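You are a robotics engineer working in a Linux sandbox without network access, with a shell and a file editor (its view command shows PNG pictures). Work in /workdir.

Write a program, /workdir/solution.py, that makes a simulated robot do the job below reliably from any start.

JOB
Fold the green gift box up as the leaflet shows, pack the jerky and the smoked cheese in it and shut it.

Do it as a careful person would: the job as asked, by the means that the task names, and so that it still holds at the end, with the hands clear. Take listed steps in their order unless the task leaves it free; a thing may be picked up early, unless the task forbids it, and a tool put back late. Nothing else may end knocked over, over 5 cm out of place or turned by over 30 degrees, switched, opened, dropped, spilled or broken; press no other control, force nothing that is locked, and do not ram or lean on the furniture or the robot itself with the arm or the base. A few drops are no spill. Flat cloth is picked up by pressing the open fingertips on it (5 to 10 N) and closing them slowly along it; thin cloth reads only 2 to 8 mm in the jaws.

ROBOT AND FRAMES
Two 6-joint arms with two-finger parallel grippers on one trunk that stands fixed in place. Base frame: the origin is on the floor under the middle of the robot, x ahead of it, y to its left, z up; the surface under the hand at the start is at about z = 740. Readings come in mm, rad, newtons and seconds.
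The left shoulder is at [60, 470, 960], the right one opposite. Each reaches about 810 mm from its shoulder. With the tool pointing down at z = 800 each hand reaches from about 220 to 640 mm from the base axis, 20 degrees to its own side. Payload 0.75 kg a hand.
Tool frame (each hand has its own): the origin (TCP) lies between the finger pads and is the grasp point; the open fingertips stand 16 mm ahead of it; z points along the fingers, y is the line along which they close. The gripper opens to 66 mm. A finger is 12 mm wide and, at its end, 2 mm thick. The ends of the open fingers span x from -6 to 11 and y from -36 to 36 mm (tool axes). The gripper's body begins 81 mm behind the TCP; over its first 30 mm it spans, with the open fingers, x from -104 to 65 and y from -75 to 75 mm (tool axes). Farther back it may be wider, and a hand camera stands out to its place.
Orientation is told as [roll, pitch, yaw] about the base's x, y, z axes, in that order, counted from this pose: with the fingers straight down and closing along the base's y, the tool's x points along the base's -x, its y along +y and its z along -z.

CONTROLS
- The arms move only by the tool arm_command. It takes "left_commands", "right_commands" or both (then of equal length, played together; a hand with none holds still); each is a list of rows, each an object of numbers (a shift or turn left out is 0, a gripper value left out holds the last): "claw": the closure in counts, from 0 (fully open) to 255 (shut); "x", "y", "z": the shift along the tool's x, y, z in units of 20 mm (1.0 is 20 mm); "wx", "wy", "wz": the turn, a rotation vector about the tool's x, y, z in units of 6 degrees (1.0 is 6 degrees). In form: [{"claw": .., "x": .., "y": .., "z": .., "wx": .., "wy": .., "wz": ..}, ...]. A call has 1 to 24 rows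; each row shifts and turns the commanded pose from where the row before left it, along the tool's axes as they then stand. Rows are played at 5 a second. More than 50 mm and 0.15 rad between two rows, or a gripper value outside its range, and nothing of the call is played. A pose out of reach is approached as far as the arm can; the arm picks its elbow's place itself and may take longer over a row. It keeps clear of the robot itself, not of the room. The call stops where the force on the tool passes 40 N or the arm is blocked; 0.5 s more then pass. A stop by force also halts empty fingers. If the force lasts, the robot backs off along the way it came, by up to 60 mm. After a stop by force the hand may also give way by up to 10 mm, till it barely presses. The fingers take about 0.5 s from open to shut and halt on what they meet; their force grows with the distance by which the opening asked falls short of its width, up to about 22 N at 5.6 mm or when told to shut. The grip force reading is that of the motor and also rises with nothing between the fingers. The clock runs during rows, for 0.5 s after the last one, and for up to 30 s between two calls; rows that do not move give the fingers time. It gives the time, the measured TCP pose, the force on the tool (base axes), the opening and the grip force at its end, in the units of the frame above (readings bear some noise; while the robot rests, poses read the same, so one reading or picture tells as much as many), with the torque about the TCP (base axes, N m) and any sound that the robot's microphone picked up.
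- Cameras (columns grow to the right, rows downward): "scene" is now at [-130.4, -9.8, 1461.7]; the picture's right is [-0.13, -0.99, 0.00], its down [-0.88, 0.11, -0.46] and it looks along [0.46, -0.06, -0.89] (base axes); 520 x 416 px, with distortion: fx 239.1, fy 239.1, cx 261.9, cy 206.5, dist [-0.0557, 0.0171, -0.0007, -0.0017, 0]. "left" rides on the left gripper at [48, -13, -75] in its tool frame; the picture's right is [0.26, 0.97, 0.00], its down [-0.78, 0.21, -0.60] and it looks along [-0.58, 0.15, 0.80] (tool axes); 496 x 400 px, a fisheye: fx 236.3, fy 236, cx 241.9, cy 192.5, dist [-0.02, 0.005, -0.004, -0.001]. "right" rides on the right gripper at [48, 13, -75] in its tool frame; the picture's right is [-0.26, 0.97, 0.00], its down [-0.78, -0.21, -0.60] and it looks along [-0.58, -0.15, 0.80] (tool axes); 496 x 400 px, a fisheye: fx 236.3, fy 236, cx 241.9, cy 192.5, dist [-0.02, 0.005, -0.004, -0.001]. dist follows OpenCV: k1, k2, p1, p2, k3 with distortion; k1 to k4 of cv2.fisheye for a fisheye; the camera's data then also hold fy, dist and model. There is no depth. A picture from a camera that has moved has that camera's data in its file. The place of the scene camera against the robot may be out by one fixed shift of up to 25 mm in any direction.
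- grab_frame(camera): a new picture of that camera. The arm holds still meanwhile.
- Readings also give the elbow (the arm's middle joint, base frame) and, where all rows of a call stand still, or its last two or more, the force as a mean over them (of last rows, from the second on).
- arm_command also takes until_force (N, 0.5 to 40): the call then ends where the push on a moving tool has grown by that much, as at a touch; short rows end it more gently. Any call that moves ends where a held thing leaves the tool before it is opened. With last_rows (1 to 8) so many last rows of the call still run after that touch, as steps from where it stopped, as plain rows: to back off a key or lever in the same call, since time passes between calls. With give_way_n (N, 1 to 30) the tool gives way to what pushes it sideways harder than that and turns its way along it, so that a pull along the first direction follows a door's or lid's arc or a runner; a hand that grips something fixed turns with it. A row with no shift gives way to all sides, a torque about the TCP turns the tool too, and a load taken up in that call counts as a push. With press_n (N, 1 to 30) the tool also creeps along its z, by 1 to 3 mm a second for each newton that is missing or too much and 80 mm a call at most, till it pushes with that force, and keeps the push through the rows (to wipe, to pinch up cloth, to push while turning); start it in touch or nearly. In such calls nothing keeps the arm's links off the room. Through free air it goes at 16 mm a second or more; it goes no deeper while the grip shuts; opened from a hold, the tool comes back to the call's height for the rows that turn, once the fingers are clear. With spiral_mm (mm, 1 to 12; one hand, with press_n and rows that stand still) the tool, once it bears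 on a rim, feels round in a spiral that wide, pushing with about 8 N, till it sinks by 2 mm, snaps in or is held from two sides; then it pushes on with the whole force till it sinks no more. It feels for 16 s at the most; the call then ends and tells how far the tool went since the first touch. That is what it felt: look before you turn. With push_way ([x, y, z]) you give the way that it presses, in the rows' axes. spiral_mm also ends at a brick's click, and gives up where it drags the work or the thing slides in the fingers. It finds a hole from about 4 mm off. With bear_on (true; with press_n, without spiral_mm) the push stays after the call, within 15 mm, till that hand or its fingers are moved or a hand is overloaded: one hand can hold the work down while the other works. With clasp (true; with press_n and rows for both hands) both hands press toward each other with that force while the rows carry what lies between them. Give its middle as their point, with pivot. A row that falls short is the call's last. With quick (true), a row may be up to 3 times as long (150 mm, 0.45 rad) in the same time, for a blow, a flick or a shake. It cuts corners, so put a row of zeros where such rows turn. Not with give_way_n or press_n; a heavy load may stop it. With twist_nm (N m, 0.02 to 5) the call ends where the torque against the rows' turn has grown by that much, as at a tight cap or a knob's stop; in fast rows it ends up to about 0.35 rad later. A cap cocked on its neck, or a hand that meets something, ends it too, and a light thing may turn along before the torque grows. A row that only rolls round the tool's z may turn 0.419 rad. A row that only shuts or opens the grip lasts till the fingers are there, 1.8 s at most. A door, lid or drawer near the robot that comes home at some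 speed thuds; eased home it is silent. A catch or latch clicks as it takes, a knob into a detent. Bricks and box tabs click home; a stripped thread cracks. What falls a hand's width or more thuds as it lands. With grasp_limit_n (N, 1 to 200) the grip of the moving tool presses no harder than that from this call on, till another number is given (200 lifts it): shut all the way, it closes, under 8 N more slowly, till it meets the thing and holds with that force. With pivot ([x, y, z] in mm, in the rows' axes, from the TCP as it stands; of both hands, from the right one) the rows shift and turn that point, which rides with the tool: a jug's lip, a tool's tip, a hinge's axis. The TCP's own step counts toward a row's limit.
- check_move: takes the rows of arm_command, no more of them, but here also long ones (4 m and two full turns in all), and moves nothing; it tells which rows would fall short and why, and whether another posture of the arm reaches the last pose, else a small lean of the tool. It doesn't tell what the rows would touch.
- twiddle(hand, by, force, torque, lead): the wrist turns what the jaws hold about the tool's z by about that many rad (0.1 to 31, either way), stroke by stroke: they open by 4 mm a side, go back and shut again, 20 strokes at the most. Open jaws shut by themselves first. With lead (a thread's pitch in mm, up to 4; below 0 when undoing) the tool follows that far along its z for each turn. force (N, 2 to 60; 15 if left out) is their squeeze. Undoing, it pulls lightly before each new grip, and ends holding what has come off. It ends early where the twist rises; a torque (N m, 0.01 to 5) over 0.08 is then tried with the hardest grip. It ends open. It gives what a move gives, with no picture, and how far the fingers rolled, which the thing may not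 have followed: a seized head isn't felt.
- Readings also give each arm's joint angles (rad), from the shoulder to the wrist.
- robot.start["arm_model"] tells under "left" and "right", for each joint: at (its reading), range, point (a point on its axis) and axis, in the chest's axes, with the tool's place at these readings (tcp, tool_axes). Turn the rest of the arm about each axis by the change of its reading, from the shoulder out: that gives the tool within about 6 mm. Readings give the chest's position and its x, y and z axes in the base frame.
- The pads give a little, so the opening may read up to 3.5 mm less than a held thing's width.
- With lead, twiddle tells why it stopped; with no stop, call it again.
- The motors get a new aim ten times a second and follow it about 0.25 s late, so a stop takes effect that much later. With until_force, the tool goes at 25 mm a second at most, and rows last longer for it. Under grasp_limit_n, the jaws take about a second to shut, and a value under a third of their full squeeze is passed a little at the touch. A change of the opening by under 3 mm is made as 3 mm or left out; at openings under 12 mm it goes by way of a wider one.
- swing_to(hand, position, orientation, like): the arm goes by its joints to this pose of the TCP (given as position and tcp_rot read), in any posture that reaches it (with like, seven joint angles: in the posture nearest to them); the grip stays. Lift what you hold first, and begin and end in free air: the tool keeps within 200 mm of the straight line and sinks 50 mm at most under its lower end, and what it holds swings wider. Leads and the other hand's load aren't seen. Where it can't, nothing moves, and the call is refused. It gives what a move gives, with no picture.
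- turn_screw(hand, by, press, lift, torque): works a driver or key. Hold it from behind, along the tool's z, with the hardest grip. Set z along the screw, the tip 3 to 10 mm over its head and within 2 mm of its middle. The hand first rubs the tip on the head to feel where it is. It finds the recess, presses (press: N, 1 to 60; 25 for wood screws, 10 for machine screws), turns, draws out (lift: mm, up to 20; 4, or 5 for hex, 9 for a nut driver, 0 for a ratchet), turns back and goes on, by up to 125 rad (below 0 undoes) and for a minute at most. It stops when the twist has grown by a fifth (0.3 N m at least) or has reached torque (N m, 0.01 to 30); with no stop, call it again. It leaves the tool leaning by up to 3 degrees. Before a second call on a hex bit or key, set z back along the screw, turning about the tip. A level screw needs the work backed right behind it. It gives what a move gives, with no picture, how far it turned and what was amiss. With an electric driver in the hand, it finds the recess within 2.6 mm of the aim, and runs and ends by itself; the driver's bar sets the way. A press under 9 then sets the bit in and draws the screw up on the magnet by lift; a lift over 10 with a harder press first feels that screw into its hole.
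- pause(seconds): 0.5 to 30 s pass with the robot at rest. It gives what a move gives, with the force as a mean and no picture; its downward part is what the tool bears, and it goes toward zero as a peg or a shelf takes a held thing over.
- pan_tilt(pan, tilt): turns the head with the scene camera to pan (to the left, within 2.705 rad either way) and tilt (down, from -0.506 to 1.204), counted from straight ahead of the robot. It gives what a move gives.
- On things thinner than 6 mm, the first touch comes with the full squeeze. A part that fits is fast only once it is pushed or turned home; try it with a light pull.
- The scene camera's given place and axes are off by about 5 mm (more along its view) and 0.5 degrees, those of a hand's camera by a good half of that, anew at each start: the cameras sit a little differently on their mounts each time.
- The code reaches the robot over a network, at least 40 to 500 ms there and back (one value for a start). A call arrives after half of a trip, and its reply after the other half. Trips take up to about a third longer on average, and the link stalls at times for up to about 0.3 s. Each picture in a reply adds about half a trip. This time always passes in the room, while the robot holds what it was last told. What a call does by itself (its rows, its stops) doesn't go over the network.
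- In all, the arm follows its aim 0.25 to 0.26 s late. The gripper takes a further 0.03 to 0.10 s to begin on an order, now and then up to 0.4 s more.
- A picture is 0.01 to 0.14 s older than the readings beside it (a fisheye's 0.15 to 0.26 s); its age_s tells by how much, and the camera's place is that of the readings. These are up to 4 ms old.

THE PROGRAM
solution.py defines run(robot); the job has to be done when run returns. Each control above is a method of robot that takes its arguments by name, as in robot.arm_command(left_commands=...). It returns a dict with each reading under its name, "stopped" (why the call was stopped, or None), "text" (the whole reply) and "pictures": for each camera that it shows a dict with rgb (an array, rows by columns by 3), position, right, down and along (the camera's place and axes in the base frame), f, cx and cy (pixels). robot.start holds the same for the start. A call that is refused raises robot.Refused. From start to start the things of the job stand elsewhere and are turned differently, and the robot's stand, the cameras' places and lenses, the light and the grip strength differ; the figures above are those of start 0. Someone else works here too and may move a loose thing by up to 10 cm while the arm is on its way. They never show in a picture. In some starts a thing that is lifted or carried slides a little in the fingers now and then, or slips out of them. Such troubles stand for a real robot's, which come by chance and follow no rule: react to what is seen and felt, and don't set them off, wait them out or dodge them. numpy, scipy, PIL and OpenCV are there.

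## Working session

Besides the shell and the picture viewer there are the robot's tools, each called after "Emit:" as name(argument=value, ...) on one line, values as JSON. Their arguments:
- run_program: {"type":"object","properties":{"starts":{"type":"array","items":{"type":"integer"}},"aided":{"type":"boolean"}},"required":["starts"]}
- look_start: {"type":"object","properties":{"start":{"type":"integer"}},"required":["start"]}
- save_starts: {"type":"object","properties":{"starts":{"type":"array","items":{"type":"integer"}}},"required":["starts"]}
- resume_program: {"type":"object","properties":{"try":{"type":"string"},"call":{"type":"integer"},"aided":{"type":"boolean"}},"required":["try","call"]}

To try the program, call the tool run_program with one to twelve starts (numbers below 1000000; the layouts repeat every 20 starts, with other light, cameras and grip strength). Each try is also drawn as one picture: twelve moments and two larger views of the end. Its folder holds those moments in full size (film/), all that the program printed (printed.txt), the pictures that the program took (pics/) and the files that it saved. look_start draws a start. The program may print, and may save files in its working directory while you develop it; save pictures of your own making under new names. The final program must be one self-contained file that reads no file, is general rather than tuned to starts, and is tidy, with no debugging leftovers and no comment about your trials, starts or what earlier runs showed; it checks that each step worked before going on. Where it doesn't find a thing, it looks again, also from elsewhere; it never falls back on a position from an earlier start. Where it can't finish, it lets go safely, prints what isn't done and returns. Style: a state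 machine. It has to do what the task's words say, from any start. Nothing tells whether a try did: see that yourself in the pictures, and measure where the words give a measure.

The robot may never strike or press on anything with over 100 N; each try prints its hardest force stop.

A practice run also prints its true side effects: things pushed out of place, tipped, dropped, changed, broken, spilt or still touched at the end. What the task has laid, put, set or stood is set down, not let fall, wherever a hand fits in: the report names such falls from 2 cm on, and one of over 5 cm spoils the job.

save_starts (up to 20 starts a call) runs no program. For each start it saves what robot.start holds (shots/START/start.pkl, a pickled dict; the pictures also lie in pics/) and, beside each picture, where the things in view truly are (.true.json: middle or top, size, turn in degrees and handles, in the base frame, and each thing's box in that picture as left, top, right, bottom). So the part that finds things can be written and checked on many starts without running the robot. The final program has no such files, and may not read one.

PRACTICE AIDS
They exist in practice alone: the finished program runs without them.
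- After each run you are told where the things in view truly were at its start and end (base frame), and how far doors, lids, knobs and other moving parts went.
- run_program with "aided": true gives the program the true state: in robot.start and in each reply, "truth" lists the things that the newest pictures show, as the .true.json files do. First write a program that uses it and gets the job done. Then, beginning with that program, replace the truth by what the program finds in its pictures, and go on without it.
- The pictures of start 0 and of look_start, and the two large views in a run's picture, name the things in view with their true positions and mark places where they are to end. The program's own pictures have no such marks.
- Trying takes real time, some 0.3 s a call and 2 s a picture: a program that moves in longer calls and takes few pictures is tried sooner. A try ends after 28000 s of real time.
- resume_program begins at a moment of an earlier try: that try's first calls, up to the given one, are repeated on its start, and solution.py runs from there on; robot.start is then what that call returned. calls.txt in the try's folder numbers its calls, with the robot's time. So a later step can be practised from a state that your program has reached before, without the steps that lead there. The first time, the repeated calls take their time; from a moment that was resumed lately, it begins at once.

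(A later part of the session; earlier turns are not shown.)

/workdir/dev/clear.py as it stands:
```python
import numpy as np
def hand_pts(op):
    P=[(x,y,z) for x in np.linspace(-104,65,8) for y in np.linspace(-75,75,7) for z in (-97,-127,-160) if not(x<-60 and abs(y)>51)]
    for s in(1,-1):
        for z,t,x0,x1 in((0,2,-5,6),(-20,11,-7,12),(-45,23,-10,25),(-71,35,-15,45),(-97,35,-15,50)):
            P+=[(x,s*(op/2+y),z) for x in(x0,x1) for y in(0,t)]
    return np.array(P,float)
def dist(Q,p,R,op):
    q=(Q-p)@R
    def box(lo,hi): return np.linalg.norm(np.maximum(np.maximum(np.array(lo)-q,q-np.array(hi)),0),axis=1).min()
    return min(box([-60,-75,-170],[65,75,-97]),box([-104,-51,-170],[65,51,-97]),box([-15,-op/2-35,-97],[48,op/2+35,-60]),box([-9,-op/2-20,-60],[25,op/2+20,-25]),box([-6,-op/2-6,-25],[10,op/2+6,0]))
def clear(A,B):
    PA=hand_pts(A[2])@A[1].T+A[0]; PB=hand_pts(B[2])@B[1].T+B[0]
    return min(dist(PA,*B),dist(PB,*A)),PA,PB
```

View /workdir/v.png

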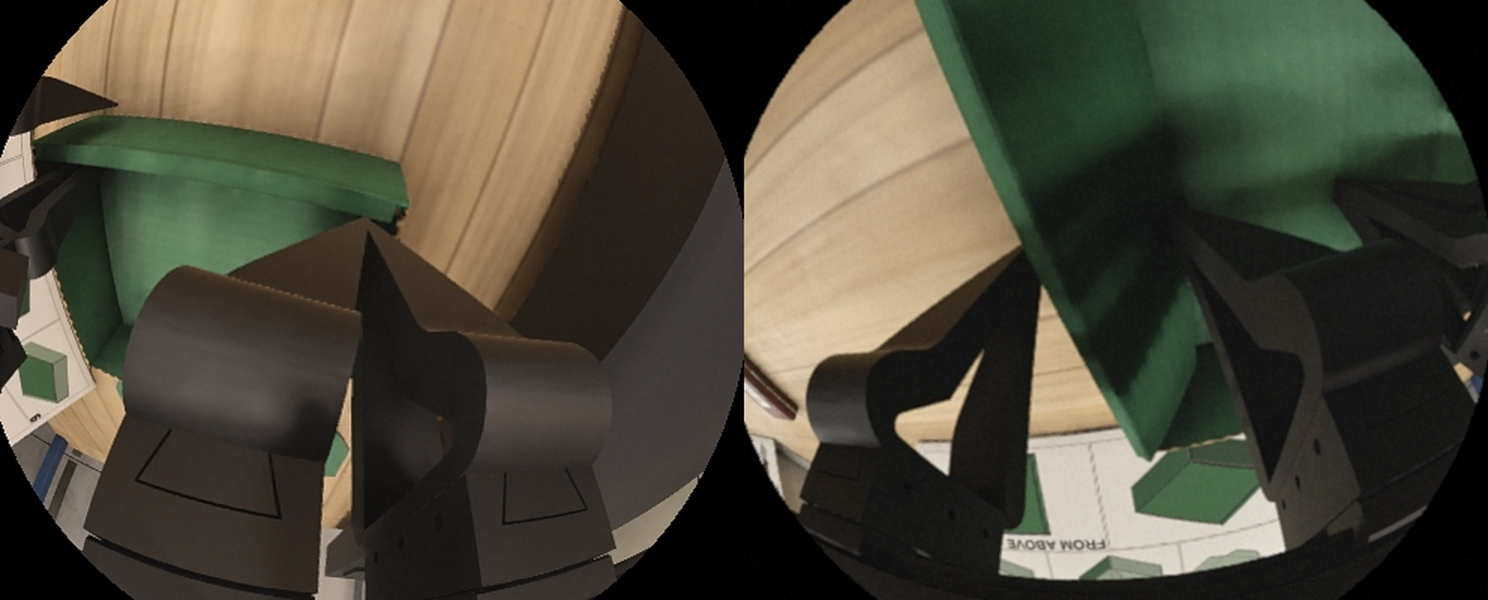

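```bash
cd /workdir; ls dev; ls runs | tail -5
```

```text
__pycache__
an1.py
an2.py
an3.py
an4.py
an5.py
an6.py
an7.py
an8.py
an9.py
cal0.pkl
cal0.py
cam.py
clear.py
dry.py
geo.py
lib0.py
lib1.py
lib2.py
mont.py
resume.txt
s1.py
stage_front.py
stage_sides_ears.py
040_start0
041_start0
042_start0
043_start0
044_start0
```

```bash
cd /workdir; cat dev/lib0.py; cat dev/lib1.py
```

```text
import numpy as np, os, sys, json, pickle
from scipy.spatial.transform import Rotation as Rot
R0=np.diag([-1.,1,-1])
def pose(r,h):
    return np.array(r[h+'_position'],float), Rot.from_euler('xyz',r[h+'_tcp_rot']).as_matrix()@R0
def ori(r,p,y): return Rot.from_euler('xyz',[r,p,y],degrees=True).as_matrix()@R0
def rows_to(p0,R0_,p1,R1,step=40,astep=0.13):
    rv=Rot.from_matrix(R0_.T@R1).as_rotvec()
    n=int(max(1,np.ceil(np.linalg.norm(p1-p0)/step),np.ceil(np.linalg.norm(rv)/astep)))
    rows=[];R=R0_.copy()
    for i in range(n):
        d=R.T@(p1-p0)/n/20; w=np.degrees(rv/n)/6
        rows.append(dict(x=d[0],y=d[1],z=d[2],wx=w[0],wy=w[1],wz=w[2]))
        R=R@Rot.from_rotvec(rv/n).as_matrix()
    return [{k:float(v) for k,v in r.items()} for r in rows]
IDX=[0,1,3,4,5,6]
class Kin:
    def __init__(s,m):
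        s.at=np.array(m['at'])[IDX]; s.pt=np.array(m['point'])[IDX]+[0,0,960]; s.ax=np.array(m['axis'])[IDX]
        s.ax/=np.linalg.norm(s.ax,axis=1)[:,None]
        s.rng=np.array(m['range'])[IDX]; s.p=np.array(m['tcp'])+[0,0,960]
        U,_,V=np.linalg.svd(np.array(m['tool_axes']).T); s.R=U@V
    def fk(s,q,jac=False):
        R=np.eye(3);t=np.zeros(3);A=[];P=[]
        for a,p,d in zip(s.ax,s.pt,q-s.at):
            A.append(R@a);P.append(R@p+t)
            K=np.array([[0,-a[2],a[1]],[a[2],0,-a[0]],[-a[1],a[0],0]])
            Q=np.eye(3)+np.sin(d)*K+(1-np.cos(d))*K@K
            t=t+R@(p-Q@p);R=R@Q
        p=R@s.p+t;R=R@s.R
        if not jac: return p,R
        A=np.array(A);P=np.array(P)
        return p,R,np.vstack([np.cross(A,p-P).T,A.T]),P
    def ik(s,p,R,q,it=60):
        q=np.array(q,float);W=np.array([1,1,1,200,200,200.])
        for i in range(it):
            p0,R0_,J,_=s.fk(q,True)
            e=np.r_[p-p0,Rot.from_matrix(R@R0_.T).as_rotvec()]*W
            if np.linalg.norm(e)<0.01:break
            J=J*W[:,None]
            d=np.linalg.solve(J.T@J+np.eye(6)*(4+np.linalg.norm(e)*10),J.T@e)
            q=np.clip(q+d/max(1,np.abs(d).max()/0.3),s.rng[:,0],s.rng[:,1])
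        return q,np.linalg.norm(e)
from lib0 import *
from clear import clear
from scipy.spatial.transform import Slerp
np.set_printoptions(precision=1,suppress=True,linewidth=200)
KP=np.array([43,265,227,78,37,10.4])
FRIC=np.array([4,11.5,9,2,2,4])*1e-3
SHORT={'left side':'Ls','right side':'Rs','left front ear':'LFe','right front ear':'RFe','left back ear':'LBe','right back ear':'RBe','front wall':'F','wall top':'T','inner wall':'I','back wall':'B','lid':'Lid','left lid wing':'Lw','right lid wing':'Rw','lid flap':'Fl'}
def unit(v): v=np.array(v,float); return v/np.linalg.norm(v)
def frame(z,y):
    z=unit(z); y=np.array(y,float); y=unit(y-z*(y@z)); return np.stack([np.cross(y,z),y,z],1)
class Arm:
    def __init__(s,name,r,model,cal):
        s.name=name; s.k=Kin(model); s.dq=cal[:6]; s.shift=cal[12:15]
        s.read(r); s.cmd=pose(r,name); s.qd=s.q.copy(); s.dir=np.zeros(6); s.bias=np.array([0,-5.5,0,0,0,0])*1e-3; s.claw=0; s.push=np.zeros(3)
    def read(s,r):
        s.q=np.array(r[s.name+'_joint angles'])[IDX]; s.q=s.k.ik(*pose(r,s.name),s.q)[0]
        s.open=r[s.name+'_opening']; s.F=np.array(r.get(s.name+'_mean force',r[s.name+'_ft_force']))
    def tip(s,q=None):
        p,R=s.k.fk((s.q if q is None else q)+s.dq); return p+s.shift+16*R[:,2],R
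    def goal(s): return s.tip(s.qd)
    def row(s,p,R,push=None,claw=None):
        if push is not None: s.push=np.array(push,float)
        q,e=s.k.ik(p-16*R[:,2]-s.shift,R,s.qd+s.dq); q=q-s.dq
        if e>8: raise RuntimeError(f'UNREACH {s.name} {p} {e}')
        d=q-s.qd; s.qd=q
        if not getattr(s,'frozen',False): s.dir=np.clip(s.dir+d/0.0015,-1,1)
        return s.row_q(claw)
    def sag(s,p,R,J,P):
        g=np.cross(J[3:].T,p-100*R[:,2]-P)[:,2]/100
        e=g*[0,2.61,3.0,6.74,2.32,0]+s.dir*(np.array([4.6,.2,6.2,2.1,1.8,5.2])+np.abs(g)*[0,2.54,.51,0,0,0])
        e[1]+=2.6*np.cross(J[3:,1],P[2]-P[1])[2]/100
        return e*1e-3
    def row_q(s,claw=None):
        p,R,J,P=s.k.fk(s.qd,True); Jt=(J[:3]+np.cross(J[3:].T,16*R[:,2]).T)/1000
        p1,R1=s.k.fk(s.qd+s.sag(p,R,J,P)+Jt.T@s.push/KP); p0,R0_=s.cmd
        d=R0_.T@(p1-p0); w=Rot.from_matrix(R0_.T@R1).as_rotvec(); k=max(1,np.linalg.norm(d)/49,np.linalg.norm(w)/0.148); d=d/k; w=w/k
        s.cmd=(p0+R0_@d,R0_@Rot.from_rotvec(w).as_matrix()); d=d/20; w=np.degrees(w)/6
        if claw is not None: s.claw=claw
        return dict(x=float(d[0]),y=float(d[1]),z=float(d[2]),wx=float(w[0]),wy=float(w[1]),wz=float(w[2]),claw=float(s.claw))
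def line(a,b,step,astep=0.1):
    rv=Rot.from_matrix(a[1].T@b[1]).as_rotvec()
    n=int(max(1,np.ceil(np.linalg.norm(b[0]-a[0])/step),np.ceil(np.linalg.norm(rv)/astep)))
    return [(a[0]+(b[0]-a[0])*t,a[1]@Rot.from_rotvec(rv*t).as_matrix()) for t in np.arange(1,n+1)/n]
class Bot:
    def __init__(s,robot,cal=None):
        s.robot=robot; r=robot.start; s.n=0; s.T={}; s.pics=[]
        if 'arm_model' in r and r['clock']==0:
            s.arms={h:Arm(h,r,r['arm_model'][h],cal[h]) for h in('left','right')}; s.truth(r)
            b=s.T['green gift box']; s.setbox(b['centre'],b['yaw'])
        else:
            src=open('/workdir/dev/resume.txt').read().split()
            st=pickle.load(open(f'/workdir/runs/{src[0]}/state_{src[1]}.pkl','rb')); s.__dict__.update(st)
        s.L=s.arms['left']; s.R=s.arms['right']
    def mark(s,tag):
        pickle.dump({k:v for k,v in s.__dict__.items() if k not in('robot','pics')},open(f'state_{s.n}.pkl','wb')); print('MARK',tag,s.n)
    def setbox(s,c,yaw): s.c=np.array([c[0],c[1],740.]); s.Rb=Rot.from_euler('z',yaw,degrees=True).as_matrix()
    def rebox(s): b=s.T['green gift box']; s.setbox(b['centre'],b['yaw'])
    def W(s,p,R): return s.c+s.Rb@np.array(p,float), s.Rb@R
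    def B(s,p): return s.Rb.T@(p-s.c)
    def truth(s,r):
        for t in r.get('truth',[]): s.T[t['name']]=t
        s.seen=[t['name'] for t in r.get('truth',[])]
    def call(s,f,**kw):
        r=getattr(s.robot,f)(**kw); s.n+=1; s.truth(r)
        if 'left_position' in r:
            for a in s.arms.values(): a.read(r)
            s.last=r
        return r
    def play(s,paths,wait=1,**kw):
        n=max(len(p) for p in paths.values()); i=0; again=0
        while i<n:
            m=min(20,n-i); use=list(s.arms.values()) if again else list(paths)
            rows={a.name+'_commands':[] for a in use}; worst=99; low=99; undo=[]
            for j in range(i,i+m):
                for a in use: rows[a.name+'_commands'].append(a.row(*paths[a][j]) if a in paths and j<len(paths[a]) else a.row_q())
                undo.append([(a.qd.copy(),a.dir.copy()) for a in use])
                c,PA,PB=clear(*[(*a.goal(),66*(1-a.claw/255)) for a in s.arms.values()]); worst=min(worst,c); low=min(low,PA[:144,2].min()-740,PB[:144,2].min()-740)
            if worst<12 or low<10: print(f'CLEAR call {s.n+1} hands {worst:.0f} table {low:.0f}')
            if i+m==n:
                for a in use: rows[a.name+'_commands']+=[a.row_q() for _ in range(wait)]
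            r=s.call('arm_command',**rows,**kw)
            if r['stopped']:
                print('STOP',r['stopped'][:90])
                for a in s.arms.values(): a.cmd=pose(r,a.name)
                if 'left the tool' in r['stopped'] and again<6:
                    k=min(m,int(r['stopped'].split('row ')[1].split()[0]))-1; again+=1; i+=k
                    for a,(q,d) in zip(use,undo[k]): a.qd,a.dir=q,d
                    continue
                for a in s.arms.values(): a.qd=a.q.copy(); a.dir*=0; a.push=np.zeros(3); a.frozen=False
                break
            i+=m
        return r
    def go(s,a,pts,step=30,claw=None,wait=1,**kw):
        cur=a.goal(); P=[]
        f0=a.push
        for p,R,*f in pts:
            nx=s.W(p,R); Q=line(cur,nx,step); cur=nx
            f1=s.Rb@np.array(f[0],float) if f else np.zeros(3)
            Q+=[Q[-1]]*int(max(0,np.ceil(np.linalg.norm(f1-f0)/2.5)-len(Q)))
            P+=[(p,R,f0+(f1-f0)*(i+1)/len(Q)) for i,(p,R) in enumerate(Q)]; f0=f1
        if claw is not None: a.claw=claw
        return s.play({a:P},wait,**kw)
    def trim(s,a,n=1):
        for i in range(n):
            s.call('pause',seconds=0.5)
            e=a.qd-a.q; a.bias+=e
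            r=s.call('arm_command',**{a.name+'_commands':[a.row_q(),{},{}]})
    def home(s,a):
        p,R=a.k.fk(a.q); p=p+[0,0,12]
        r=s.call('swing_to',hand=a.name,position=p.tolist(),orientation=Rot.from_matrix(R@R0).as_euler('xyz').tolist())
        a.cmd=(p,R); a.qd=a.q.copy(); a.push=np.zeros(3); a.frozen=False
    def look(s,cam):
        r=s.call('grab_frame',camera=cam); return r['pictures'][cam]
    def show(s,tag,*arms,qe=False):
        t=f'{s.n:3d} {tag:8s}'
        for a in arms: t+=f' {a.name[0]} tip{s.B(a.tip()[0])} e{s.Rb.T@(a.tip()[0]-a.goal()[0])} F{(s.Rb.T@a.F).round().astype(int)} o{a.open:.0f}'+(f' qe{((a.k.ik(*a.cmd,a.q)[0]-a.q)*1000).round().astype(int)}' if qe else '')
        b=s.T['green gift box']; t+=f" box{s.B(np.array(b['centre'])).round().astype(int)} y{b['yaw']:.0f} t{b['tilt']:.0f} "
        t+=' '.join(f"{v}={s.T[k]['now']:.0f}"+('' if k in s.seen else '?') for k,v in ((('green gift box '+k),v) for k,v in SHORT.items()) if k in s.T and abs(s.T[k]['now'])>1.5 and (v in getattr(s,'watch',v)))
        snd=[l for l in s.last['text'].split('\n') if 'sound' in l or 'click' in l]
        print(t,*snd)
```

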